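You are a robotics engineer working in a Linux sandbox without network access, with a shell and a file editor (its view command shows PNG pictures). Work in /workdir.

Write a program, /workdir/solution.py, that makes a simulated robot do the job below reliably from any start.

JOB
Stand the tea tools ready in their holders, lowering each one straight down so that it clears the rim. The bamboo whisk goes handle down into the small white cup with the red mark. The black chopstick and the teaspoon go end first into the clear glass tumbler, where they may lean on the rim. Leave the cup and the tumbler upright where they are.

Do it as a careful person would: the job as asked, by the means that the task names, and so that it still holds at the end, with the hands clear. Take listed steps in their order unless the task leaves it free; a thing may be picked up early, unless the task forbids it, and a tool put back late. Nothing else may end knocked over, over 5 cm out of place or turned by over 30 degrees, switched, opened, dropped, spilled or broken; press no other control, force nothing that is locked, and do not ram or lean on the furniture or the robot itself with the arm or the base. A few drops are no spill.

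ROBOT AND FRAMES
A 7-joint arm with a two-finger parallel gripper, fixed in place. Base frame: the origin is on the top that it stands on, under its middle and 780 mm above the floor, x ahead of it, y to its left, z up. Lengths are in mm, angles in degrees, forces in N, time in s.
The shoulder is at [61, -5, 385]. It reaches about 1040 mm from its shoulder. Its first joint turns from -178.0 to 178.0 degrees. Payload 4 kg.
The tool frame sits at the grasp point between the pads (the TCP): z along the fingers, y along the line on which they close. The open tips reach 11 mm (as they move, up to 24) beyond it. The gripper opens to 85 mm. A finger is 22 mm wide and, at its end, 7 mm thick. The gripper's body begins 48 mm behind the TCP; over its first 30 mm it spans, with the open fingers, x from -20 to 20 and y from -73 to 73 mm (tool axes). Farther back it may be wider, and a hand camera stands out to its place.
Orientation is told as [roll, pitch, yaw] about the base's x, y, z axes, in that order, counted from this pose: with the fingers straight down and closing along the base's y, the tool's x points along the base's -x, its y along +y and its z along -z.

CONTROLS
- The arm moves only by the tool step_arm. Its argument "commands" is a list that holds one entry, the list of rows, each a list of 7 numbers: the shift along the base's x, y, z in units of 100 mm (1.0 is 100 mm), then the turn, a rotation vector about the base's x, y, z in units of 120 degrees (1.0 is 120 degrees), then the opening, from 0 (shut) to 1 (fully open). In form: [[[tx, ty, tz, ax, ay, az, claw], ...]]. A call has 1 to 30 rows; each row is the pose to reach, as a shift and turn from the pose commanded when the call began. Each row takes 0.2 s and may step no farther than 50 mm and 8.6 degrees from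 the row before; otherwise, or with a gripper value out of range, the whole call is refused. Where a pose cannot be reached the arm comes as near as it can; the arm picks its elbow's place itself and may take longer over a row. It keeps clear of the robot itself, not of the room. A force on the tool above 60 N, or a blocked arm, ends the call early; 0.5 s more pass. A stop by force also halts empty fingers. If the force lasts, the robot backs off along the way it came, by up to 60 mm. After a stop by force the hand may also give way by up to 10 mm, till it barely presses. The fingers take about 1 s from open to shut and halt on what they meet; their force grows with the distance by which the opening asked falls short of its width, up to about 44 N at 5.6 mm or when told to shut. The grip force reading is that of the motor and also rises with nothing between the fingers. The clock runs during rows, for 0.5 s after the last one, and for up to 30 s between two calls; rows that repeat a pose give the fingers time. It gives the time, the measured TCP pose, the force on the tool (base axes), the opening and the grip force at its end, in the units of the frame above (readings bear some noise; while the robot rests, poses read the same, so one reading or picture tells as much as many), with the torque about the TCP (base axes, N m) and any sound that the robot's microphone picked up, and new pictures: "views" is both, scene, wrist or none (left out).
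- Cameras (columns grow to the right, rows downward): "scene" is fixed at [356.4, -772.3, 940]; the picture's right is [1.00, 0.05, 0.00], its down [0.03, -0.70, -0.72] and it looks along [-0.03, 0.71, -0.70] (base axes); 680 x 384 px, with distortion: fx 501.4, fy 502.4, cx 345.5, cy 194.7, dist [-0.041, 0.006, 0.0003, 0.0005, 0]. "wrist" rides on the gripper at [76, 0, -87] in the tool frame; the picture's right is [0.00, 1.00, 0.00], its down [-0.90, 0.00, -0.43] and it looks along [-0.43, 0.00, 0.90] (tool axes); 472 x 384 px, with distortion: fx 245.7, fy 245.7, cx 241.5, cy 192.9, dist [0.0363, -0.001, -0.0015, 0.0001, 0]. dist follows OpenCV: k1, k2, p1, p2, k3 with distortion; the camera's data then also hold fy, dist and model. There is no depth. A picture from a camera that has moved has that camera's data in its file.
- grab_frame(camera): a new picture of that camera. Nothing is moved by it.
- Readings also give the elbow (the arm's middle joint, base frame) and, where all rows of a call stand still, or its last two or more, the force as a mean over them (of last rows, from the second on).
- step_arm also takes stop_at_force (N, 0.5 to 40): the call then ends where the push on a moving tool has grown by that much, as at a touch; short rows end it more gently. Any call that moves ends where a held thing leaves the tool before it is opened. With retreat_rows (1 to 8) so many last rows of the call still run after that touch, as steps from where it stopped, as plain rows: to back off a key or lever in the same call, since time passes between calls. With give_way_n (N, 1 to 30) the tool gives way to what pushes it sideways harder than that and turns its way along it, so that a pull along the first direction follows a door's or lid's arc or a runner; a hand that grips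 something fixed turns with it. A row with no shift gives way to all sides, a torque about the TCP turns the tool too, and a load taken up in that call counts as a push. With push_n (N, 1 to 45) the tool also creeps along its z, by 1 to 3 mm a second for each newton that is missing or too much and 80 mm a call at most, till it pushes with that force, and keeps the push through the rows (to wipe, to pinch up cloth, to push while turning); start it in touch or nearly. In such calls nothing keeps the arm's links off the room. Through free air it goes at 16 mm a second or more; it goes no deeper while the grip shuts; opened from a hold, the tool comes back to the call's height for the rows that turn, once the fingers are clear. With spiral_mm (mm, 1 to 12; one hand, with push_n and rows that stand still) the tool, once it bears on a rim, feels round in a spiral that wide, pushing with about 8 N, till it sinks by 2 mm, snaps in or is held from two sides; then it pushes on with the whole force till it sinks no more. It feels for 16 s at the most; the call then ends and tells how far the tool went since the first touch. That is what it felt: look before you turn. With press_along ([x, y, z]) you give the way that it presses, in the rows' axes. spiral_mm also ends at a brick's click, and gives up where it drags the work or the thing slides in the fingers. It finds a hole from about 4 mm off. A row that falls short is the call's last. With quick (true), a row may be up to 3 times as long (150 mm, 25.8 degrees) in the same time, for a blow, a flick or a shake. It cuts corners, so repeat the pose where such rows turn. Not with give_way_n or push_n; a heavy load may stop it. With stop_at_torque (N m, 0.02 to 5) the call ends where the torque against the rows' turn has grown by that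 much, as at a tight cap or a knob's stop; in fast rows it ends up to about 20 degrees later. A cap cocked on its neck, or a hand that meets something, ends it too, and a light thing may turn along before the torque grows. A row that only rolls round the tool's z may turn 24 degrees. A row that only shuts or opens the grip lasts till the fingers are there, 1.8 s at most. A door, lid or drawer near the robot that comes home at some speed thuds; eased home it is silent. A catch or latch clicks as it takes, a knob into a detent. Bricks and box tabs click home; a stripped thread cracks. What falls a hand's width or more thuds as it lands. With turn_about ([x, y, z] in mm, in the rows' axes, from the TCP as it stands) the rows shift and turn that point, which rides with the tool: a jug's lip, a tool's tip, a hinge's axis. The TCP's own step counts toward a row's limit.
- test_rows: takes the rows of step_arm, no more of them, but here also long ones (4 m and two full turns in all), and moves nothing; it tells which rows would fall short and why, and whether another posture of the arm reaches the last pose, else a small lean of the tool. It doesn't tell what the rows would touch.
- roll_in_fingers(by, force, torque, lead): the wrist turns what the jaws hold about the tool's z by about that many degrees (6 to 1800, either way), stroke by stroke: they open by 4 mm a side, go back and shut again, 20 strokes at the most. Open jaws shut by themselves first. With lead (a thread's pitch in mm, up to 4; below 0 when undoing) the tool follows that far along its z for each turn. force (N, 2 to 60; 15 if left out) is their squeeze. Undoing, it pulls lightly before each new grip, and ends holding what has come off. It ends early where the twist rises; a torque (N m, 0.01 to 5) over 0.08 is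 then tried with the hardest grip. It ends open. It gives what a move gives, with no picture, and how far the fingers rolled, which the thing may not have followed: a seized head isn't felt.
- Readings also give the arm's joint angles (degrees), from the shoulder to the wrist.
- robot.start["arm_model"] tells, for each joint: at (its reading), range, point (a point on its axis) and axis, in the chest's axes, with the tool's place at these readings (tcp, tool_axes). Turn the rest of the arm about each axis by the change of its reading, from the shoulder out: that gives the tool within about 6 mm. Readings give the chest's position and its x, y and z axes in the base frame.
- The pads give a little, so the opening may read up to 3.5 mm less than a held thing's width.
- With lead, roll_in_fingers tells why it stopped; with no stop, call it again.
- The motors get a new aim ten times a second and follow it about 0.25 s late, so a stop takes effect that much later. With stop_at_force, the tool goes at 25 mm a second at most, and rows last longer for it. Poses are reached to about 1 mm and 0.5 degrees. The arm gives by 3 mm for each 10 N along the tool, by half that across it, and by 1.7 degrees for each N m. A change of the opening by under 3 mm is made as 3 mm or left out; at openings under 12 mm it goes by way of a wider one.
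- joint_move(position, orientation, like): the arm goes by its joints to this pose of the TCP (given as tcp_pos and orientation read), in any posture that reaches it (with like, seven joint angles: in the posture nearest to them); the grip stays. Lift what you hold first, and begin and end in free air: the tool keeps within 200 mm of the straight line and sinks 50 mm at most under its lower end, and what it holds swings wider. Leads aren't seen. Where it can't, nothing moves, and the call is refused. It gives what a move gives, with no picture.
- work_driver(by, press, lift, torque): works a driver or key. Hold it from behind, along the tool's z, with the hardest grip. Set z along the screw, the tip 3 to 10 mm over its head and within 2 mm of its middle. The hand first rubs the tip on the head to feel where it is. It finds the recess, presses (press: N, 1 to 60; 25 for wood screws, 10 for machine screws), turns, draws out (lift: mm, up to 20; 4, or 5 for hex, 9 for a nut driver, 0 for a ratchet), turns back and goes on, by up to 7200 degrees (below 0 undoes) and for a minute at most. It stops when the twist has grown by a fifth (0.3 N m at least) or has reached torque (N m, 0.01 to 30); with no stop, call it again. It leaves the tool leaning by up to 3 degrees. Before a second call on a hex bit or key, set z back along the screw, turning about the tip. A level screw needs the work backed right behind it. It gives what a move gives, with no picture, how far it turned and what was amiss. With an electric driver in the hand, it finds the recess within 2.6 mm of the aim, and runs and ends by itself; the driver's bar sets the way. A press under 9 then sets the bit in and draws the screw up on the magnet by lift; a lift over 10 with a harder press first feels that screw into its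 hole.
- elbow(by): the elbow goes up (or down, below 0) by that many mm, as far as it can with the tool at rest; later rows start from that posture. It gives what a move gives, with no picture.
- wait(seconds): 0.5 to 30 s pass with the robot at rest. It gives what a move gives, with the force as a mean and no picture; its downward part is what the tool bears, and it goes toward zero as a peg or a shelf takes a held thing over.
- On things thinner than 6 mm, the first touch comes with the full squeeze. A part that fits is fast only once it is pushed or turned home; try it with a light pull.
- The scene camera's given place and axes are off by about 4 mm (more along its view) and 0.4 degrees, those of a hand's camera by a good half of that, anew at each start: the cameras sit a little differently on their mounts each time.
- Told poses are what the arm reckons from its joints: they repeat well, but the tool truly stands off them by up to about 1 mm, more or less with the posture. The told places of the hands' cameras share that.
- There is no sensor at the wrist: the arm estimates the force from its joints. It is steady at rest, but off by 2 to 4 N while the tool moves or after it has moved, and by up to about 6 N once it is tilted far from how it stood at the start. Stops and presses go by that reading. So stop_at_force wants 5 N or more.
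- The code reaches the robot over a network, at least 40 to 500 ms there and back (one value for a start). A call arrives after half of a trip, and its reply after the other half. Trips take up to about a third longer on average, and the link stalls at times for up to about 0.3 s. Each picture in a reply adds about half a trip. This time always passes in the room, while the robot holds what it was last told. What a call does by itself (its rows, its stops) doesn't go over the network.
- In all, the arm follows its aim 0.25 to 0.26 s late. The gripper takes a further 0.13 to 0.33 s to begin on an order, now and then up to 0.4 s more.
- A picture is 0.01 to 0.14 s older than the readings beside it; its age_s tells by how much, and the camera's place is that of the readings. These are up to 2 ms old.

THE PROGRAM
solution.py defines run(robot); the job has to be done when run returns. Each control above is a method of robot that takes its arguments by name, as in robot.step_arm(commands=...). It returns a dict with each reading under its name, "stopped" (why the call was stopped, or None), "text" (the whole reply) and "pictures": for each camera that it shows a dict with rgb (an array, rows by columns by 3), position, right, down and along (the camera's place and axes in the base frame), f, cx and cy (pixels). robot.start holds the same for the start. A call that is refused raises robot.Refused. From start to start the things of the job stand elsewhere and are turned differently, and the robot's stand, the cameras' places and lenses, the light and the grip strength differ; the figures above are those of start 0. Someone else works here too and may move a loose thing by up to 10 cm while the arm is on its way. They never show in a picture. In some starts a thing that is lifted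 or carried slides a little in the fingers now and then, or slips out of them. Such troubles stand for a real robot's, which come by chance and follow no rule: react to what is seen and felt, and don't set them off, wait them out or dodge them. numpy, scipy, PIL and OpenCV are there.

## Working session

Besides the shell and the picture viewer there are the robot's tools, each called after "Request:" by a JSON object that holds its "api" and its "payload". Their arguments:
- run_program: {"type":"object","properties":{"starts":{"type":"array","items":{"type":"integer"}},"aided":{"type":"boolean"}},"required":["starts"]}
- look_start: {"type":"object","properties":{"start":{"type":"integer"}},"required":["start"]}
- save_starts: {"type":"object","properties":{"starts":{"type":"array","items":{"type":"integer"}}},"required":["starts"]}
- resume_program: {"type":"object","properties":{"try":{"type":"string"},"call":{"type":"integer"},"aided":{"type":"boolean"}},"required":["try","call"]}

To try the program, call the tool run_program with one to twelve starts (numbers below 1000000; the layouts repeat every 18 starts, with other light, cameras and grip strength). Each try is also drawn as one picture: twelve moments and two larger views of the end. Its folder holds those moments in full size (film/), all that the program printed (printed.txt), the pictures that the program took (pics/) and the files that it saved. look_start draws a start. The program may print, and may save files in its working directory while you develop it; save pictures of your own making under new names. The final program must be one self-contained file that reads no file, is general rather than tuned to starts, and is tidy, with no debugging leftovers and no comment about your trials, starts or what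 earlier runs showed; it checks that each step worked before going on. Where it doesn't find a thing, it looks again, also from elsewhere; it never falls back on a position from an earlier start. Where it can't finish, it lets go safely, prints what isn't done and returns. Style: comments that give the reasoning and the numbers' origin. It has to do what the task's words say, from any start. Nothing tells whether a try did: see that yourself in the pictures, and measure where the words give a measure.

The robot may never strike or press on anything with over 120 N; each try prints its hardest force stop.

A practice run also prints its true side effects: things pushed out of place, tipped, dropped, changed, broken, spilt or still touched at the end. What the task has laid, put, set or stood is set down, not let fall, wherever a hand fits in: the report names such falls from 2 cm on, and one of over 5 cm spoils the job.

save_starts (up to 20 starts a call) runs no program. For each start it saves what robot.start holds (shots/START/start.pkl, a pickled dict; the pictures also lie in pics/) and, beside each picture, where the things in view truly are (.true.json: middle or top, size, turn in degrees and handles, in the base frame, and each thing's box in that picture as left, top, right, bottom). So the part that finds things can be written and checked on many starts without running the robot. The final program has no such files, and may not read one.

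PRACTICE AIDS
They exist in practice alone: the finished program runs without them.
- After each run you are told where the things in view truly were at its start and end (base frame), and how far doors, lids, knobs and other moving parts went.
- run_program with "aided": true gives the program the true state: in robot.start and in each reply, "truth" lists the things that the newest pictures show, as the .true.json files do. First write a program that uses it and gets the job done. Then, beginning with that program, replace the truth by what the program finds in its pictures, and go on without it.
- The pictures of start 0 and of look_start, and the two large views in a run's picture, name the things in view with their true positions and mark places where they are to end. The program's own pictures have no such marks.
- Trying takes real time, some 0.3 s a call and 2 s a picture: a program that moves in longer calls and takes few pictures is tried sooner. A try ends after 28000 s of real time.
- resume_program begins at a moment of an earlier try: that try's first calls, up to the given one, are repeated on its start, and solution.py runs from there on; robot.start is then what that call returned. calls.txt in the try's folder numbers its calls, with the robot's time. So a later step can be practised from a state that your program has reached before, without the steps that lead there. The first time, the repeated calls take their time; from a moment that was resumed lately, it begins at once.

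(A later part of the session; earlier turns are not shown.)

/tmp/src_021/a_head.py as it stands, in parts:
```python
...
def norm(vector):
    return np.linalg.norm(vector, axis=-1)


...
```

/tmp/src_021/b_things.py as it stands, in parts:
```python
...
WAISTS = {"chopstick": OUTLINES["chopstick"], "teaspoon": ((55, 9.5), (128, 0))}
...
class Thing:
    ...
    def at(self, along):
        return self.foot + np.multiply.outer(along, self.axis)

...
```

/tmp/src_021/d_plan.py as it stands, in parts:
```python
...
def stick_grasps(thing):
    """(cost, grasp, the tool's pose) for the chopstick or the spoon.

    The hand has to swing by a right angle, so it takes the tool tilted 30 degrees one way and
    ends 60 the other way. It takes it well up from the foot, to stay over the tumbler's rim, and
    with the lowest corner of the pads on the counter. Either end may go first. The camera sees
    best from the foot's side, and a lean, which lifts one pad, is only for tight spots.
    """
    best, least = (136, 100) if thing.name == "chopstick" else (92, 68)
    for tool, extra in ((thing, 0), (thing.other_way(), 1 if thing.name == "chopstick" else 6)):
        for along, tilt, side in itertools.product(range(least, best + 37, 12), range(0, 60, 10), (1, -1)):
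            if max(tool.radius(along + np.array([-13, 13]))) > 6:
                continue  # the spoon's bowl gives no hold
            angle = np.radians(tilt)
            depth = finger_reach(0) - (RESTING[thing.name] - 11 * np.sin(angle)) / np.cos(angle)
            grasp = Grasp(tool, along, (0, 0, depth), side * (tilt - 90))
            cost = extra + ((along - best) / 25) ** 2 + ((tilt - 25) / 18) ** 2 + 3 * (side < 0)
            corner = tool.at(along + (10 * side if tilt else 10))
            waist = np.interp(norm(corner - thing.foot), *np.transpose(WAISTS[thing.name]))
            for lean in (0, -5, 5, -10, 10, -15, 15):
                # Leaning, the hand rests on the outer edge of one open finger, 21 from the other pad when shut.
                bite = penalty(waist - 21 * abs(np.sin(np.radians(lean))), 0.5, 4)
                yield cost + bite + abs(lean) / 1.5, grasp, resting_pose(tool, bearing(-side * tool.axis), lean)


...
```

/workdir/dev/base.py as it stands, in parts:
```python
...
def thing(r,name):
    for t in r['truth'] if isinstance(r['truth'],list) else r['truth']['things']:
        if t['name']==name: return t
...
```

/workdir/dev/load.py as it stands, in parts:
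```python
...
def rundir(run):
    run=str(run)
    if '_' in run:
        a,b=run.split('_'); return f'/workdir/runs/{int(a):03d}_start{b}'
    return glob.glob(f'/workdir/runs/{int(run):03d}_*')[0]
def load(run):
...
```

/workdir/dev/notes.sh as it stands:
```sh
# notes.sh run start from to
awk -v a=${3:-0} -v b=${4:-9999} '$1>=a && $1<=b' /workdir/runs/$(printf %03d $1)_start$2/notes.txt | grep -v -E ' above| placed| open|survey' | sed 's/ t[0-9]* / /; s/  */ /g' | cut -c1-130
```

Request:
{"api": "run_program", "payload": {"starts": [650003,777777]}}

```text
start 650003: the program ran to its end; ended at 503 s after 408 calls; force stops 0; side effects: none; picture: runs/022_start650003/film.png
truly, at the start (base frame, mm): bamboo whisk middle [477.0, 96.0, 54.0], turned -159.0 degrees; sake cup top [721.0, 217.0, 5.0], turned -90.0 degrees; teaspoon middle [426.0, -112.0, 7.0], turned -45.0 degrees; chopstick middle [342.0, -58.0, 4.0], turned -135.0 degrees; steel mixing bowl middle [578.0, -266.0, 49.0], turned -135.0 degrees; tumbler middle [355.0, -155.0, 46.0], turned 126.0 degrees; small dish middle [633.0, -33.0, 12.0], turned -65.0 degrees; small dish middle [698.0, -96.0, 12.0], turned -135.0 degrees; plastic cup middle [574.0, 175.0, 146.0], turned -135.0 degrees; plastic cup middle [574.0, 175.0, 141.0], turned -135.0 degrees; plastic cup middle [574.0, 175.0, 136.0], turned -135.0 degrees; plastic cup middle [574.0, 175.0, 131.0], turned -135.0 degrees; plastic cup middle [574.0, 175.0, 126.0], turned -135.0 degrees; plastic cup middle [574.0, 175.0, 121.0], turned -135.0 degrees; tea bowl middle [685.0, 69.0, 30.0], turned -135.0 degrees; plastic cup middle [574.0, 175.0, 116.0], turned -135.0 degrees
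truly, at the end (base frame, mm): bamboo whisk middle [723.0, 215.0, 59.0], turned -98.0 degrees; teaspoon middle [435.0, -101.0, 7.0], turned -23.0 degrees; tumbler top [355.0, -155.0, 12.0], turned 126.0 degrees; chopstick middle [318.0, -136.0, 102.0], turned -30.0 degrees; tumbler middle [355.0, -155.0, 46.0], turned 126.0 degrees; steel mixing bowl middle [578.0, -266.0, 49.0], turned -135.0 degrees; plastic glove middle [196.0, -241.0, 2.0], its own corners [[163.0, -123.0, 0.0], [53.0, -215.0, 0.0], [122.0, -340.0, 16.0], [316.0, -269.0, 10.0]], 100% lying open; plastic glove middle [195.0, -252.0, 0.0], its own corners [[141.0, -126.0, 0.0], [49.0, -239.0, 0.0], [126.0, -366.0, 1.0], [329.0, -324.0, 0.0]], 100% lying open; plastic glove middle [383.0, -472.0, 0.0], its own corners [[289.0, -340.0, 0.0], [223.0, -484.0, 1.0], [421.0, -616.0, 0.0], [548.0, -442.0, 0.0]], 100% lying open; plastic glove middle [390.0, -473.0, 1.0], its own corners [[354.0, -334.0, 0.0], [237.0, -448.0, 1.0], [411.0, -614.0, 6.0], [544.0, -462.0, 6.0]], 100% lying open; small dish middle [633.0, -33.0, 12.0], turned -65.0 degrees; small dish middle [698.0, -96.0, 12.0], turned -135.0 degrees
truly, parts that move: kettle lid turns from 0 (shut) to 82 (open) degrees: -0 at the start, -0 to -0 on the way, -0 at the end
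The whisk needs another attempt: it is no longer where it was.
The teaspoon needs another attempt: the move ended early (stopped in row 3: the held thing left the tool; the commanded pose is now the measured one).
The teaspoon needs another attempt: the fingers did not get a good hold of it.
The whisk stands in the cup.
The chopstick stands in the tumbler.
NOT DONE: the teaspoon is not known to stand in the tumbler: there is no clear way to take it to its place.

start 777777: the program ran to its end; ended at 404 s after 334 calls; force stops 0; side effects: none; picture: runs/022_start777777/film.png
truly, at the start (base frame, mm): bamboo whisk middle [441.0, -27.0, 54.0], turned 1.0 degrees; sake cup top [692.0, 253.0, 5.0], turned -119.0 degrees; teaspoon middle [509.0, -56.0, 7.0], turned -135.0 degrees; chopstick middle [339.0, -28.0, 4.0], turned -135.0 degrees; plastic cup middle [574.0, 175.0, 146.0], turned -135.0 degrees; plastic cup middle [574.0, 175.0, 141.0], turned -135.0 degrees; plastic cup middle [574.0, 175.0, 136.0], turned -135.0 degrees; plastic cup middle [574.0, 175.0, 131.0], turned -135.0 degrees; plastic cup middle [574.0, 175.0, 126.0], turned -135.0 degrees; plastic cup middle [574.0, 175.0, 121.0], turned -135.0 degrees; plastic cup middle [574.0, 175.0, 116.0], turned -135.0 degrees; plastic cup middle [574.0, 175.0, 111.0], turned -135.0 degrees; plastic cup middle [574.0, 175.0, 106.0], turned -135.0 degrees; plastic cup middle [574.0, 175.0, 101.0], turned -135.0 degrees; plastic cup middle [574.0, 175.0, 96.0], turned -135.0 degrees; plastic cup middle [574.0, 175.0, 92.0], turned -135.0 degrees
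truly, at the end (base frame, mm): bamboo whisk middle [694.0, 249.0, 59.0], turned 4.0 degrees; sake cup top [692.0, 253.0, 5.0], turned -119.0 degrees; teaspoon middle [365.0, -92.0, 68.0], turned -102.0 degrees; tumbler top [362.0, -105.0, 12.0], turned -107.0 degrees; chopstick middle [329.0, -80.0, 104.0], turned -31.0 degrees; plastic glove middle [196.0, -241.0, 2.0], its own corners [[163.0, -123.0, 0.0], [53.0, -215.0, 0.0], [122.0, -340.0, 16.0], [316.0, -269.0, 10.0]], 100% lying open; plastic glove middle [195.0, -252.0, 0.0], its own corners [[141.0, -126.0, 0.0], [49.0, -239.0, 0.0], [126.0, -366.0, 1.0], [329.0, -324.0, 0.0]], 100% lying open; tumbler middle [362.0, -105.0, 46.0], turned -107.0 degrees; plastic glove middle [383.0, -472.0, 0.0], its own corners [[289.0, -340.0, 0.0], [223.0, -484.0, 1.0], [421.0, -616.0, 0.0], [548.0, -442.0, 0.0]], 100% lying open; steel mixing bowl middle [578.0, -266.0, 49.0], turned -135.0 degrees; plastic glove middle [390.0, -473.0, 1.0], its own corners [[354.0, -334.0, 0.0], [237.0, -448.0, 1.0], [411.0, -614.0, 6.0], [544.0, -462.0, 6.0]], 100% lying open; kitchen scale middle [-11.0, -456.0, 9.0], turned -132.0 degrees
truly, parts that move: kettle lid turns from 0 (shut) to 82 (open) degrees: -0 at the start, -0 to -0 on the way, -0 at the end; kettle switch turns from 0 (shut) to 14 (open) degrees: 0 at the start, 0 to 0 on the way, 0 at the end
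The whisk stands in the cup.
The chopstick stands in the tumbler.
The teaspoon stands in the tumbler.
```

View /workdir/runs/021_start650003/film.png

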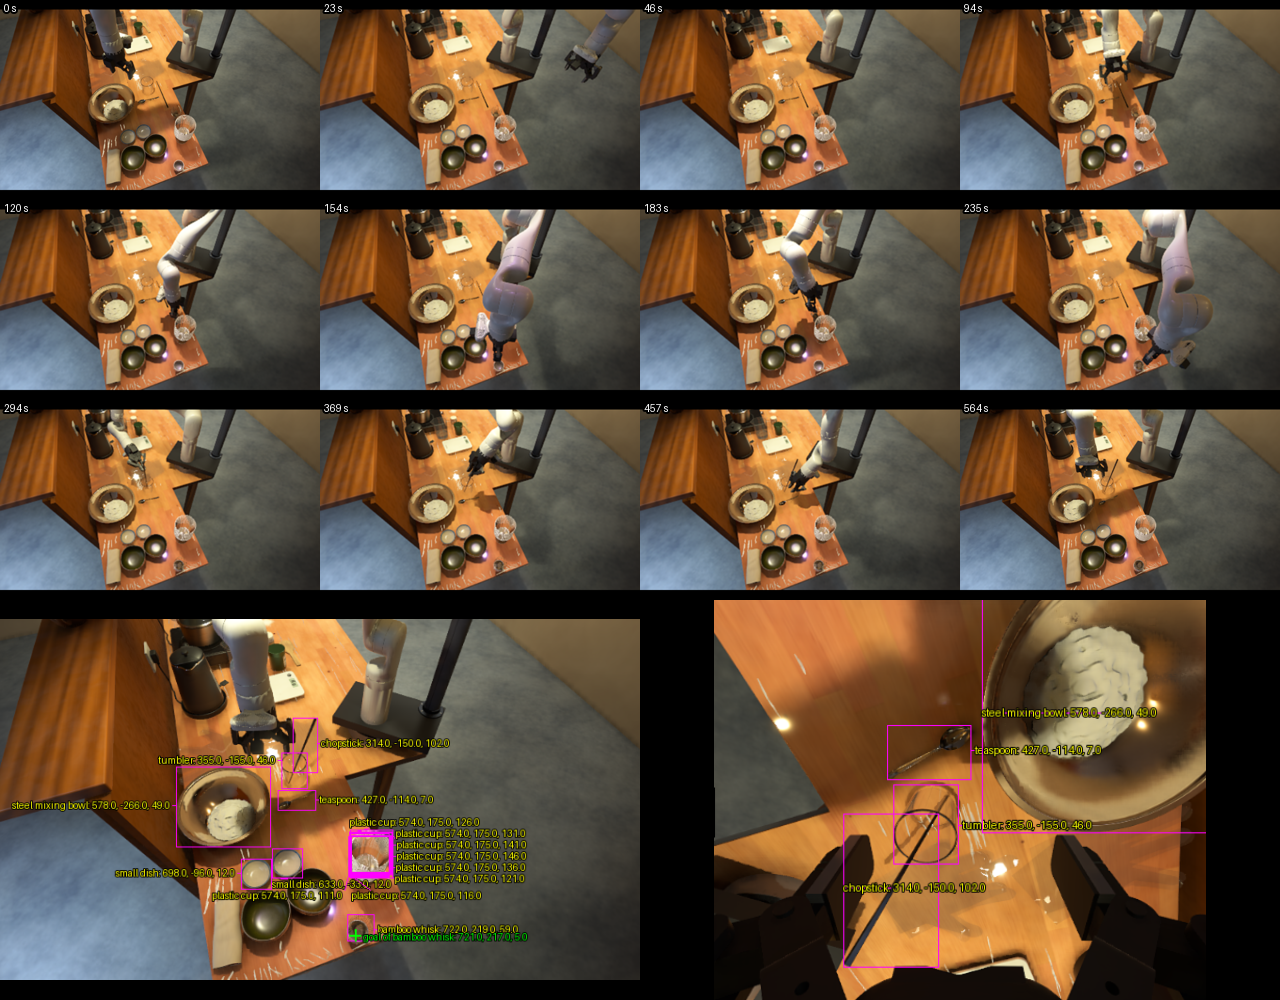

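```bash
cd /workdir && sh dev/notes.sh 22 650003 115 420 | grep -v 'look tumbler'; cat dev/t121.py; cat dev/plantest2.py; cat dev/pt.sh; head -50 dev/plantest.py
```

```text
123 look chopstick 0.53 <chops 346,-57,3 t90 h-135>
123 plan cost 5.6 flip 0 along 160 hand [-135. 30. -0.] to [ 333. -179. 185. -135. -60. -0.] final [-12. 33.]
128 close 100 0.35 [-0.2 0.2 0. ] 0.85 1.00
130 close 45 0.41 [-0.8 0.8 0. ] -0.04 1.00
132 touch 0.12 | w 22.1 F 1.2
134 grip 6.15 | w 6.1 F 0.7
140 touch 0.96 | w 6.1 F 1.2
163 look chopstick 0.59 <chops 321,-135,101 t39 h-30>
178 look teaspoon 0.35 <teasp 427,-111,6 t90 h-45>
179 plan cost 32.8 flip 0 along 92 hand [135. -30. 10.] to [ 354. -159. 116. 60. 60. -0.] final [0. 0.]
184 close 100 0.33 [-0.2 -0.2 0. ] 1.36 1.00
186 close 45 0.20 [0.9 0.8 0. ] 9.38 1.00
188 touch 2.62 | w 23.7 F 1.3
190 grip 7.21 | w 3.2 F 6.2
191 SETBACK the move ended early (stopped in row 3: the held thing left 
211 look teaspoon 0.40 <teasp 437,-100,6 t90 h-28>
212 plan cost 49.9 flip 0 along 92 hand [152. -10. 15.] to [ 338. -188. 107. 60. 80. -0.] final [0. 0.]
217 close 100 0.32 [0.2 0.3 0. ] 4.40 1.00
219 close 45 0.20 [-1. -1.5 0. ] 11.59 1.00
221 touch 3.92 | w 23.7 F 1.2
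223 grip 7.21 | w 0.0 F 3.7
223 SETBACK the fingers did not get a good hold of it
239 look teaspoon 0.38 <teasp 437,-102,6 t90 h-20>
239 SETBACK there is no clear way to take it to its place
245 look cup 0.63 <cup 724,216,22 t0 h-180>
252 look whisk 0.47 <whisk 724,215,59 t1 h170>
267 look chopstick 0.61 <chops 320,-135,102 t39 h-30>
285 look teaspoon 0.38 <teasp 438,-101,6 t90 h-21>
285 SETBACK there is no clear way to take it to its place
from common import *
def setup(run,i,name):
    L=load(run); ev=[e for e in L[0]['events'] if e['i']==i and e['args'][0]=='plan'][0]
    d=Dummy(); d.start=dict(L[0]); a=Arm(d); a.reading=L[i]; a.pose=pose_of(*a.measured,a.outward(a.measured[0])+a.joints[6])
    sc=scene_at(ev); sc.arm=a
    return Planner(a,sc,sc.known[name],sc.known[HOLDERS[name]],Counter())
if __name__=='__main__':
    P=setup('18_121',47,'whisk'); print([(t.name,t.foot.round()) for t in P.things if 'cup' in t.name]); rows=[]
    for g in dict.fromkeys(o[1] for o in crown_grasps(P.tool)):
        _,downs=P.in_cup(); up=g.hand(subdivide(way(downs,downs,*P.descent(downs)[::-1]),25,20)); first=up[:,0]
        gap=gaps(hand_balls(g.spread),up,P.things); wrist=first[:,:3]-WRIST*axes(first)[...,2]
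        reach=norm(wrist-P.arm.kinematics.shoulder); c=P.hand_cost(up,g)
        rows+=[(round(c[k],1),g.bend,g.skew,downs[k,3],round(gap[k]),round(reach[k])) for k in range(len(c))]
    for r in sorted(rows)[:25]: print(*r)
"""planner on shoved tools: plantest2.py kind seed n"""
import sys
exec(open('dev/plantest.py').read().split("if __name__")[0])
def shoved(s,kind,rnd):
    sc=scene_of(s); name=kind if kind in HOLDERS else 'whisk'; t=sc.known[name]; cup=sc.known['cup']
    if name!='whisk': sc.known['whisk']=Thing('whisk',cup.at(5),UP)
    if name=='teaspoon':
        d=level(rnd.uniform(0,360)); h=sc.known['tumbler']; f=h.at(14)-30*d; sc.known['chopstick']=Thing('chopstick',f,unit(h.at(92)+34*d-f))
    for _ in range(200):
        m=t.middle*[1,1,0]+rnd.uniform(30,100)*level(rnd.uniform(0,360)); h=rnd.uniform(0,360)
        w={'up':Thing(name,m,UP),'inv':Thing(name,m+108*UP,-UP),'lying':lying_whisk(m,h),'lean':Thing(name,cup.at(10.5)-12*level(h),np.cos(.56)*UP+np.sin(.56)*level(h))}.get(kind) or Thing(name,m-t.length/2*level(h)+RESTING[name]*UP,level(h))
        a=np.linspace(0,w.length,30)
        if kind=='lean' or (sc.on_counter(w.at(a)).all() and min((o.distance(w.at(a))-w.radius(a)).min() for o in sc.things() if o is not t)>MARGIN): break
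    sc.known[name]=w; return sc,name
MARGIN=5
if __name__=='__main__':
  for kind in sys.argv[1].split(','):
    out=[]; t0=time.time()
    for i in range(int(sys.argv[2]),int(sys.argv[3])):
        sc,name=shoved(i%18,kind,np.random.default_rng(i)); w=sc.known[name]; a=np.linspace(0,w.length,30); near=min(((o.distance(w.at(a))-w.radius(a)).min().round(),o.name) for o in sc.things() if o is not w and not(kind=='lean' and o.name=='cup'))
        c=test(i,sc,((name,HOLDERS[name]),),quiet=99)[0]; out.append(c)
        if c==np.inf: print('   ',w.middle.round(),round(bearing(w.axis)),*near)
    print(kind,'fail',np.isinf(out).sum(),'of',len(out),np.sort(out)[[len(out)//2,-len(out)//5]].round(),f"{(time.time()-t0)/len(out):.1f}s")
cd /workdir; export OMP_NUM_THREADS=1 OPENBLAS_NUM_THREADS=1
python3 dev/plantest.py $(seq 0 8) > dev/o1.txt 2>&1 & python3 dev/plantest.py $(seq 9 17) > dev/o2.txt 2>&1; wait; cat dev/o1.txt dev/o2.txt | grep -E "clear|Error|line"
for n in whisk chopstick teaspoon; do echo $n $(cat dev/o1.txt dev/o2.txt | grep $n | grep -o "cost [0-9]*" | cut -c6- | xargs); done
import json,sys
exec(''.join(open(f).read() for f in('src/a_head.py','src/b_things.py','src/c_arm.py','src/d_plan.py','dev/stub.py')))
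LAY=pickle.load(open('dev/layouts.pkl','rb'))
def scene_of(s):
    sc=Scene(); sc.take({'truth':list(LAY[s].values())})
    sc.known.setdefault('cup stack',Thing('cup stack',np.array([574.,175,0]),UP)); k=sc.known['cup stack'].foot; R=Rotation.from_euler('z',-45 if s==4 else 0,degrees=True)
    for key in [k_ for k_ in sc.known if isinstance(k_,tuple)]: del sc.known[key]
    for i,(n,x,y) in enumerate((('mixing bowl',578,-266),('dish',633,-33),('dish',698,-96),('tea bowl',685,69),('tea bowl',787,-3))):
        sc.known[n if i==0 else (n,i)]=Thing(n,k+R.apply([x-574,y-175,0]),UP)
    sc.known.setdefault('tumbler',Thing('tumbler',np.r_[370,-93,0.],UP))
    return sc
class Fake: pass
def goto(arm,*poses):
    q,room=arm.kinematics.follow(arm.joints,way(arm.pose,*poses)[None]); arm.reading=dict(arm.reading); arm.reading['joint angles']=q[0]; arm.pose=poses[-1]; return room[0]
def home(arm,p):
    az=arm.outward(p); q=np.array([az,25,0,100,0,55,0.]); tcp,tool,_,_=arm.kinematics.forward(q[None])
    arm.reading=dict(arm.reading); arm.reading['joint angles']=q; arm.pose=np.r_[tcp[0],az,0,0]
    r=np.clip(norm((p-arm.kinematics.shoulder)[:2]),280,620)
    return goto(arm,np.r_[(arm.kinematics.shoulder+r*level(az))[:2],270,az,0,0])
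def test(s,sc,order=(('whisk','cup'),('chopstick','tumbler'),('teaspoon','tumbler')),quiet=False):
    r=Fake(); r.start=pickle.load(open(f'shots/0/start.pkl','rb')); arm=Arm(r); out=[]
    for name,holder in order:
        tool=sc.known[name]; room=home(arm,tool.middle); t0=time.time()
        pl=Planner(arm,sc,tool,sc.known[holder],Counter())
        try: p=pl.plan()
        except Setback as e: print(s,name,e,len(list(pl.picks())),time.time()-t0); out.append(np.inf); del sc.known[name]; continue
        t1=time.time()-t0; g=p.grasp; st=p.route[0]; out.append(p.cost)
        hand=g.hand(st); r1=goto(arm,*arm.crossings(hand[None])[0][0],hand)
        r2=goto(arm,*g.hand(way(*p.route,p.down,p.final))); hb=hand_balls(g.spread); fin=g.held(g.hand(p.final)); up=fin.axis*np.sign(fin.axis[2])
        if not quiet or p.cost>quiet: print(f"{s:2d} {name:9s} flip {int(g.thing.flipped)} along {g.along:3.0f} pick {np.round(hand[3:]).astype(int)} gap {gaps(hb,column(hand,150),pl.things):.0f} room {r1:.0f} | cost {p.cost:.1f} h {p.down[3]:.0f} off {norm(p.down[:2]-pl.holder.foot[:2]):.0f} toolgap {gaps(g.thing.balls,column(p.down,80),pl.others):.0f} lean {np.degrees(np.arccos(up[2])):.0f}>{bearing(up):.0f} top {p.route[:,2].max():.0f} gap {gaps(hb,g.hand(p.route[2:]),pl.things):.0f},{gaps(hb,g.hand(p.down)[None],pl.things):.0f},{gaps(hb,g.leaving(g.hand(p.final)),pl.things):.0f} room {r2:.0f} t {t1:.1f}")
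        sc.known[name]=fin
        if name=='chopstick':
            d=level(bearing(up)); h=pl.holder; f=h.at(14)-30*d; th=Thing(name,f,unit(h.at(92)+34*d-f),g.thing.flipped); sc.known[name]=th.other_way() if th.flipped else th
    return out
if __name__=='__main__':
  for s in map(int,sys.argv[1:]): test(s,scene_of(s))
```

```bash
cd /workdir && cat > dev/gstats.py <<'E'
import glob,re,collections,sys
rows=collections.defaultdict(list)
for f in sorted(glob.glob('/workdir/runs/0*/notes.txt')):
    run=f.split('/')[-2].replace('_start','_').lstrip('0'); name=None; cur=None
    if int(run.split('_')[0])<int(sys.argv[1]): continue
    for l in open(f):
        m=re.search(r'look (\w+)',l)
        if m: name=m[1]
        m=re.search(r'flip (\d) along (\d+) hand \[(.*?)\] to',l)
        if m: h=[round(float(x)) for x in m[3].split()]; cur=[name,int(m[1]),int(m[2]),h[1],h[2]]; w=None
        m=re.search(r'grip .*w ([\d.]+)',l)
        if m: w=m[1]
        if cur and w and name!='whisk':
            if 'placed' in l: rows[tuple(cur)].append(w); cur=None
            elif 'SETBACK' in l: rows[tuple(cur)].append(f"[{run} {w} {'SLIP' if 'held thing' in l else l.split('SETBACK')[1][:22].strip()}]"); cur=None
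for k in sorted(rows): print(*k,'|',*rows[k])
E
python3 dev/gstats.py 9
```

```text
chopstick 0 124 20 0 | [19_124 5.2 SLIP] 5.2
chopstick 0 124 30 0 | 5.5
chopstick 0 136 -30 0 | 5.5
chopstick 0 136 10 0 | 5.5
chopstick 0 136 20 0 | [19_122 0.0 the fingers did not g] 5.8 5.8 5.5
chopstick 0 136 30 0 | 5.6 5.7 [18_115 5.5 SLIP] 5.5 5.5 5.6 5.6 5.6 [19_129 0.0 the fingers did not g] 5.6 5.6 5.6 5.6
chopstick 0 148 20 0 | 5.5 5.5 5.4 5.8
chopstick 0 160 30 0 | 6.0 6.1 5.9 5.9 6.1
chopstick 1 124 20 0 | 4.8
chopstick 1 124 30 0 | 4.8 4.8 4.7 4.9
chopstick 1 136 20 0 | 4.4
chopstick 1 136 30 0 | 4.3
cup 0 95 -40 -17 | 56.0
cup 0 95 -20 0 | 57.6 57.1
cup 0 95 -10 0 | 57.0 57.2
cup 0 95 0 0 | 57.6 57.6 57.1 57.6 57.0 57.3 57.7 57.6 57.0 57.5 57.3 57.6
cup 0 95 19 0 | 57.4
cup 0 95 20 0 | 56.8 57.6 [13_61 57.0 the move ended early]
cup 0 95 22 -11 | 55.9
cup 0 95 40 17 | 55.9 55.9
cup 0 95 52 11 | 56.4
cup 1 80 -6 0 | 23.2
cup 1 80 65 0 | 23.2
teaspoon 0 92 -30 10 | 8.0 [22_650003 3.2 SLIP]
teaspoon 0 92 -10 15 | [22_650003 0.0 the fingers did not g]
teaspoon 0 92 10 0 | 8.1
teaspoon 0 92 30 0 | 8.0 7.9
teaspoon 0 92 40 0 | 8.0 8.0
teaspoon 0 104 -20 0 | 8.2 2.7 8.5 9.0 8.4
teaspoon 0 104 -10 0 | [18_114 8.7 SLIP] 8.5 9.0
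teaspoon 0 104 0 0 | 8.5
teaspoon 0 104 10 0 | 8.9 8.7 9.0 [19_124 8.9 SLIP] 8.8 8.7 8.8 8.6 8.2 8.7 [20_135 8.8 SLIP] 8.4 [20_142 8.5 SLIP]
teaspoon 0 104 20 0 | 8.8 [18_119 8.8 SLIP] 8.8 8.7 8.8 8.8
teaspoon 0 116 -20 0 | [20_131 9.2 SLIP]
teaspoon 1 80 -40 0 | 6.5
tumbler 0 92 -30 5 | 7.9
tumbler 0 92 -30 10 | 7.6
tumbler 0 92 30 0 | 8.0
tumbler 0 104 -20 0 | 8.8 8.4 [13_58 8.4 SLIP] 8.4 8.8
tumbler 0 104 -10 0 | 8.3 8.3
tumbler 0 104 -10 5 | [12_49 0.0 the fingers did not g]
tumbler 0 104 10 0 | 8.8 8.3 8.8 8.8 9.0 8.5 8.8 8.5 8.5 [17_107 8.3 SLIP] 8.4
tumbler 0 104 20 0 | 8.9 8.9
tumbler 0 116 -10 0 | 9.2
tumbler 0 124 20 0 | 5.2 5.2
tumbler 0 136 0 0 | 5.7
tumbler 0 136 10 0 | [17_105 5.7 SLIP]
tumbler 0 136 20 0 | 5.5 5.5 5.6 5.8 5.6 5.6 5.6 [17_105 4.4 the tumbler's floor i] 5.8 5.6 [17_109 5.7 the way is out of rea] [17_111 5.6 the way is out of rea]
tumbler 0 136 30 0 | [13_58 5.6 SLIP] 5.7 5.6
tumbler 0 136 40 0 | 5.6 5.6
tumbler 0 160 -30 0 | 6.0
tumbler 0 160 10 0 | 6.0
tumbler 0 160 20 0 | 6.0
tumbler 0 172 20 0 | [10_56 6.0 the tumbler's floor i]
tumbler 0 172 30 0 | 6.0
tumbler 1 80 -40 0 | 6.3
tumbler 1 80 50 0 | [12_49 6.5 SLIP] [17_111 6.3 the tumbler's floor i]
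tumbler 1 124 20 0 | 4.8
tumbler 1 124 30 0 | 4.7 4.7 4.8
```

```bash
cd /workdir && export OMP_NUM_THREADS=1 OPENBLAS_NUM_THREADS=1; sh dev/pt.sh; python3 - <<'E'
import sys; sys.path.insert(0,'dev'); from sub import *
sub('d_plan.py','''            corner = tool.at(along + (10 * side if tilt else 10))
            waist = np.interp(norm(corner - thing.foot), *np.transpose(WAISTS[thing.name]))
''','''            corner = tool.at(along + 10)
            waist = np.interp(norm(corner - thing.foot), *np.transpose(WAISTS[thing.name]))
''')
E
sh dev/pt.sh; grep -h teaspoon dev/o1.txt dev/o2.txt | cut -c1-110; cat dev/stub.py
```

```text
whisk 0 0 3 9 3 3 3 7 8 5 3 3 2 18 4 2 6 6
chopstick 3 2 4 3 4 3 3 3 5 3 3 5 4 5 2 3 4 3
teaspoon 11 12 10 15 9 34 18 12 9 12 13 10 10 16 7 9 13 12
5 teaspoon there is no clear way to take it to its place 24 1.2702534198760986
whisk 0 0 3 9 3 3 3 7 8 5 3 3 2 18 4 2 6 6
chopstick 3 2 4 3 4 3 3 3 5 3 3 5 4 5 2 3 4 3
teaspoon 12 12 13 15 10 18 12 10 12 13 10 10 16 7 10 13 12
 0 teaspoon  flip 0 along 104 pick [-135   10    0] gap 25 room 44 | cost 12.5 h -120 off 17 toolgap 10 lean 0
 1 teaspoon  flip 0 along 104 pick [-37  10   0] gap 25 room 15 | cost 12.1 h -120 off 17 toolgap 10 lean 0>60
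 2 teaspoon  flip 0 along 104 pick [170  20   0] gap 25 room 20 | cost 13.4 h -120 off 17 toolgap 10 lean 10>6
 3 teaspoon  flip 1 along  80 pick [-58  40   0] gap 25 room 14 | cost 15.5 h -135 off 17 toolgap 10 lean 0>-1
 4 teaspoon  flip 0 along 104 pick [-180   20    0] gap 20 room 38 | cost 10.7 h -150 off 17 toolgap 10 lean 1
5 teaspoon there is no clear way to take it to its place 24 1.2702534198760986
 6 teaspoon  flip 0 along 104 pick [-42  10   0] gap 19 room 8 | cost 18.1 h -120 off 17 toolgap 10 lean 0>60 
 7 teaspoon  flip 0 along 104 pick [-135   10    0] gap 25 room 44 | cost 12.5 h -120 off 17 toolgap 10 lean 0
 8 teaspoon  flip 0 along 104 pick [-135   20    0] gap 20 room 39 | cost 10.7 h -120 off 17 toolgap 9 lean 10
 9 teaspoon  flip 0 along 104 pick [-122   10    0] gap 25 room 44 | cost 12.3 h -120 off 17 toolgap 10 lean 0
10 teaspoon  flip 0 along 104 pick [44 10  0] gap 21 room 31 | cost 13.1 h -135 off 17 toolgap 7 lean 0>45 top
11 teaspoon  flip 0 along 104 pick [-117   20    0] gap 25 room 37 | cost 10.3 h -120 off 17 toolgap 9 lean 10
12 teaspoon  flip 0 along  92 pick [-122   40    0] gap 12 room 32 | cost 10.2 h -90 off 17 toolgap 10 lean 0>
13 teaspoon  flip 1 along  80 pick [-25  50   0] gap 13 room 29 | cost 16.5 h -105 off 17 toolgap 9 lean 0>-10
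14 teaspoon  flip 0 along  92 pick [-66  30   0] gap 25 room 22 | cost 7.3 h -120 off 17 toolgap 10 lean 0>125
15 teaspoon  flip 0 along 104 pick [-135   20    0] gap 20 room 39 | cost 10.7 h -120 off 17 toolgap 10 lean 1
16 teaspoon  flip 0 along 104 pick [-24  10   0] gap 25 room 12 | cost 13.3 h -120 off 17 toolgap 10 lean 0>60
17 teaspoon  flip 0 along 104 pick [-135   10    0] gap 25 room 44 | cost 12.5 h -120 off 17 toolgap 10 lean 0
import pickle, time
NAMES={'bamboo whisk':'whisk','teaspoon':'teaspoon','chopstick':'chopstick','small cup':'cup','sake cup':'cup','tumbler':'tumbler','plastic cup':'cup stack','steel mixing bowl':'mixing bowl','tea bowl':'tea bowl','small dish':'dish'}
def from_truth(t):
    n=NAMES.get(t['name'])
    if not n: return None
    c=np.array(t.get('centre',t.get('top')),float)
    if n in('chopstick','teaspoon'):
        ax=-level(t['yaw']); L=OUTLINES[n][-1][0]
        return Thing(n,np.r_[(c-ax*L/2)[:2],RESTING[n]],ax)
    if n=='whisk' and t['tilt']>150: return Thing(n,np.r_[c[:2],108],-UP)
    if n=='whisk' and t['tilt']>50: return None
    return Thing(n,np.r_[c[:2],0],UP)
class Logger:
    def __init__(s,robot): s.robot=robot; s.start=robot.start; s.Refused=robot.Refused; s.log=[dict(robot.start,call='start',tag='start')]; s.tag=''; s.state=robot.start
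    def __getattr__(s,name):
        def f(**kw):
            r=getattr(s.robot,name)(**kw)
            if 'tcp_pos' in r: s.state=r
            e={k:v for k,v in s.state.items() if k not in('pictures','truth')}; e.update(r); e.update(call=name,tag=s.tag,kw=kw)
            e['pictures']={c:{k:v for k,v in p.items() if k!='rgb'} for c,p in r.get('pictures',{}).items()}
            s.log.append(e)
            return r
        return f
    def save(s):
        s.log[0]['pictures']={c:{k:v for k,v in p.items() if k!='rgb'} for c,p in s.start['pictures'].items()}
        pickle.dump(s.log,open('log.pkl','wb'))
class Scene:
    def __init__(s): s.known={}
    def take(s,r):
        for t in r.get('truth',[]):
            th=from_truth(t)
            if th is None: continue
            if th.name in('chopstick','teaspoon','whisk') and t['foot_top_z'][0]>8: continue
            key=th.name if th.name not in('dish','tea bowl') else (th.name,round(th.foot[0]/20),round(th.foot[1]/20))
            s.known[key]=th
    def things(s): return list(s.known.values())
    def on_counter(s,p,margin=25):
        b=s.known['mixing bowl'].foot; k=s.known['cup stack'].foot; R=Rotation.from_euler('z',bearing(k-b)-90.5,degrees=True).as_matrix()
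        q=(p-k)@R+[574,175,0]
        return ndimage.map_coordinates(INL[1],np.moveaxis((q-INL[0])[...,:2],-1,0)/2,order=0)>margin
    def free_spots(self, things, near):
        """Four spots near this point, and apart from each other, with room to lay the whisk down."""
        spots = counter_grid(near, 260, 20).reshape(-1, 3)
        room = np.min([thing.distance(spots + height * UP) for thing in things for height in (10, 50, 90)], 0)
        merits = room * self.on_counter(spots, 80) - norm(spots - near) / 10
        for _ in range(4):
            best = spots[merits.argmax()]
            yield best
            merits[norm(spots - best) < 50] = -np.inf

INL=pickle.load(open('/workdir/dev/inland.pkl','rb'))
def counter_grid(centre, span, step):
    x, y = np.mgrid[-span:span + 1:step, -span:span + 1:step]
    return np.dstack([x + centre[0], y + centre[1], 0 * x])
```

```bash
cd /workdir && python3 - <<'E'
import sys; sys.path.insert(0,'dev'); from load import *
for run,i in (('20_142',190),('22_650003',239),('22_650003',178)):
    L=load(run); t=L[i]['time']; print(run,i,t,[l.strip() for l in open(rundir(run)+'/calls.txt') if len(l.split())>2 and l.split()[0].isdigit() and abs(float(l.split()[1])-t)<1.2])
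E
cat > solution.py <<'E'
import numpy as np, cv2
def run(robot):
    r=robot.step_arm(commands=[[[0,0,.05*k,0,0,0,0] for k in range(1,4)]],views='wrist'); ims=[]
    for k in range(4):
        ims.append(r['pictures']['wrist']['rgb'][110:300,190:290,::-1]); w=robot.wait(seconds=20); print(w['time'],w['opening'],w['gripper_force'])
        r=robot.grab_frame(camera='wrist')
    cv2.imwrite('creep.png',cv2.resize(np.hstack(ims+[cv2.absdiff(ims[0],ims[-1])*4]),None,fx=3,fy=3))
E
```

```text
20_142 190 411.1 ['272 411.1 s step_arm', '273 411.4 s test_rows']
22_650003 239 435.8 ['342 435.8 s step_arm', '343 435.9 s grab_frame']
22_650003 178 326.7 ['256 326.7 s step_arm', '257 326.8 s grab_frame']
```

```bash
cd /workdir; ls; ls dev src; wc -l src/*.py; cat dev/build.sh
```

```text
__pycache__
dev
old
pics
runs
shots
solution.py
src
start0
dev:
aided_run.py
base.py
build.sh
c2.py
c3.py
c_g1.pkl
c_g2.pkl
c_g3.pkl
c_g4.pkl
c_halves.pkl
c_old.pkl
c_thirds.pkl
calls.py
close.py
cm.py
common.py
crops.py
dbg.py
dump.py
e_see_old.py
exp_hand.py
exp_spoon.py
final_021.py
gstats.py
h_A.pkl
h_B.pkl
h_C.pkl
h_D.pkl
h_E.pkl
h_old.pkl
hand.py
hand2.py
held.pkl
held.py
held2.py
held3.py
held4.py
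held5.py
held6.py
held7.py
held8.py
ik.py
inland.pkl
layouts.pkl
layouts.py
load.py
logtail.py
looks.py
m0.png
m1.png
m2.png
maps.py
mont.py
notes.sh
o1.txt
o2.txt
plantest.py
plantest2.py
plantest3.py
pt.sh
pt3.sh
replay.py
ringtest.py
s0.png
show.py
spoon.py
stub.py
sub.py
sum.sh
survey_run.py
t1.py
t10.py
t104.py
t10b.py
t11.py
t110.py
t12.py
t121.py
t122.py
t123.py
t124.py
t13.py
t139.py
t140.py
t141.py
t142.py
t143.py
t2.py
t3.py
t4.py
t5.py
t6.py
t7.py
t8.py
t9.py
tk.py
tooltest.py
v.png
v2.png
w0.png
w1.py
w10.py
w11.py
w12.py
w13.py
w2.py
w3.py
w4.py
w5.py
w6.py
w7.py
w8.py
w9.py
wa.pkl
wb.pkl
wc.pkl
wcal.pkl
wd.pkl
wdata.py
wf.pkl
wk.py
wk2.py
wk3.py
wk4.py

src:
a_head.py
b_things.py
c_arm.py
d_plan.py
e_see.py
g_look.py
h_job.py
  117 src/a_head.py
  106 src/b_things.py
  188 src/c_arm.py
  397 src/d_plan.py
  396 src/e_see.py
  189 src/g_look.py
  161 src/h_job.py
 1554 total
cd /workdir
if [ "$1" = final ]; then cat src/[a-z]_*.py | grep -v '^ *LOG(' > solution.py; else cat src/[a-z]_*.py dev/logtail.py > solution.py; fi
python3 -m py_compile solution.py && wc -l solution.py
```

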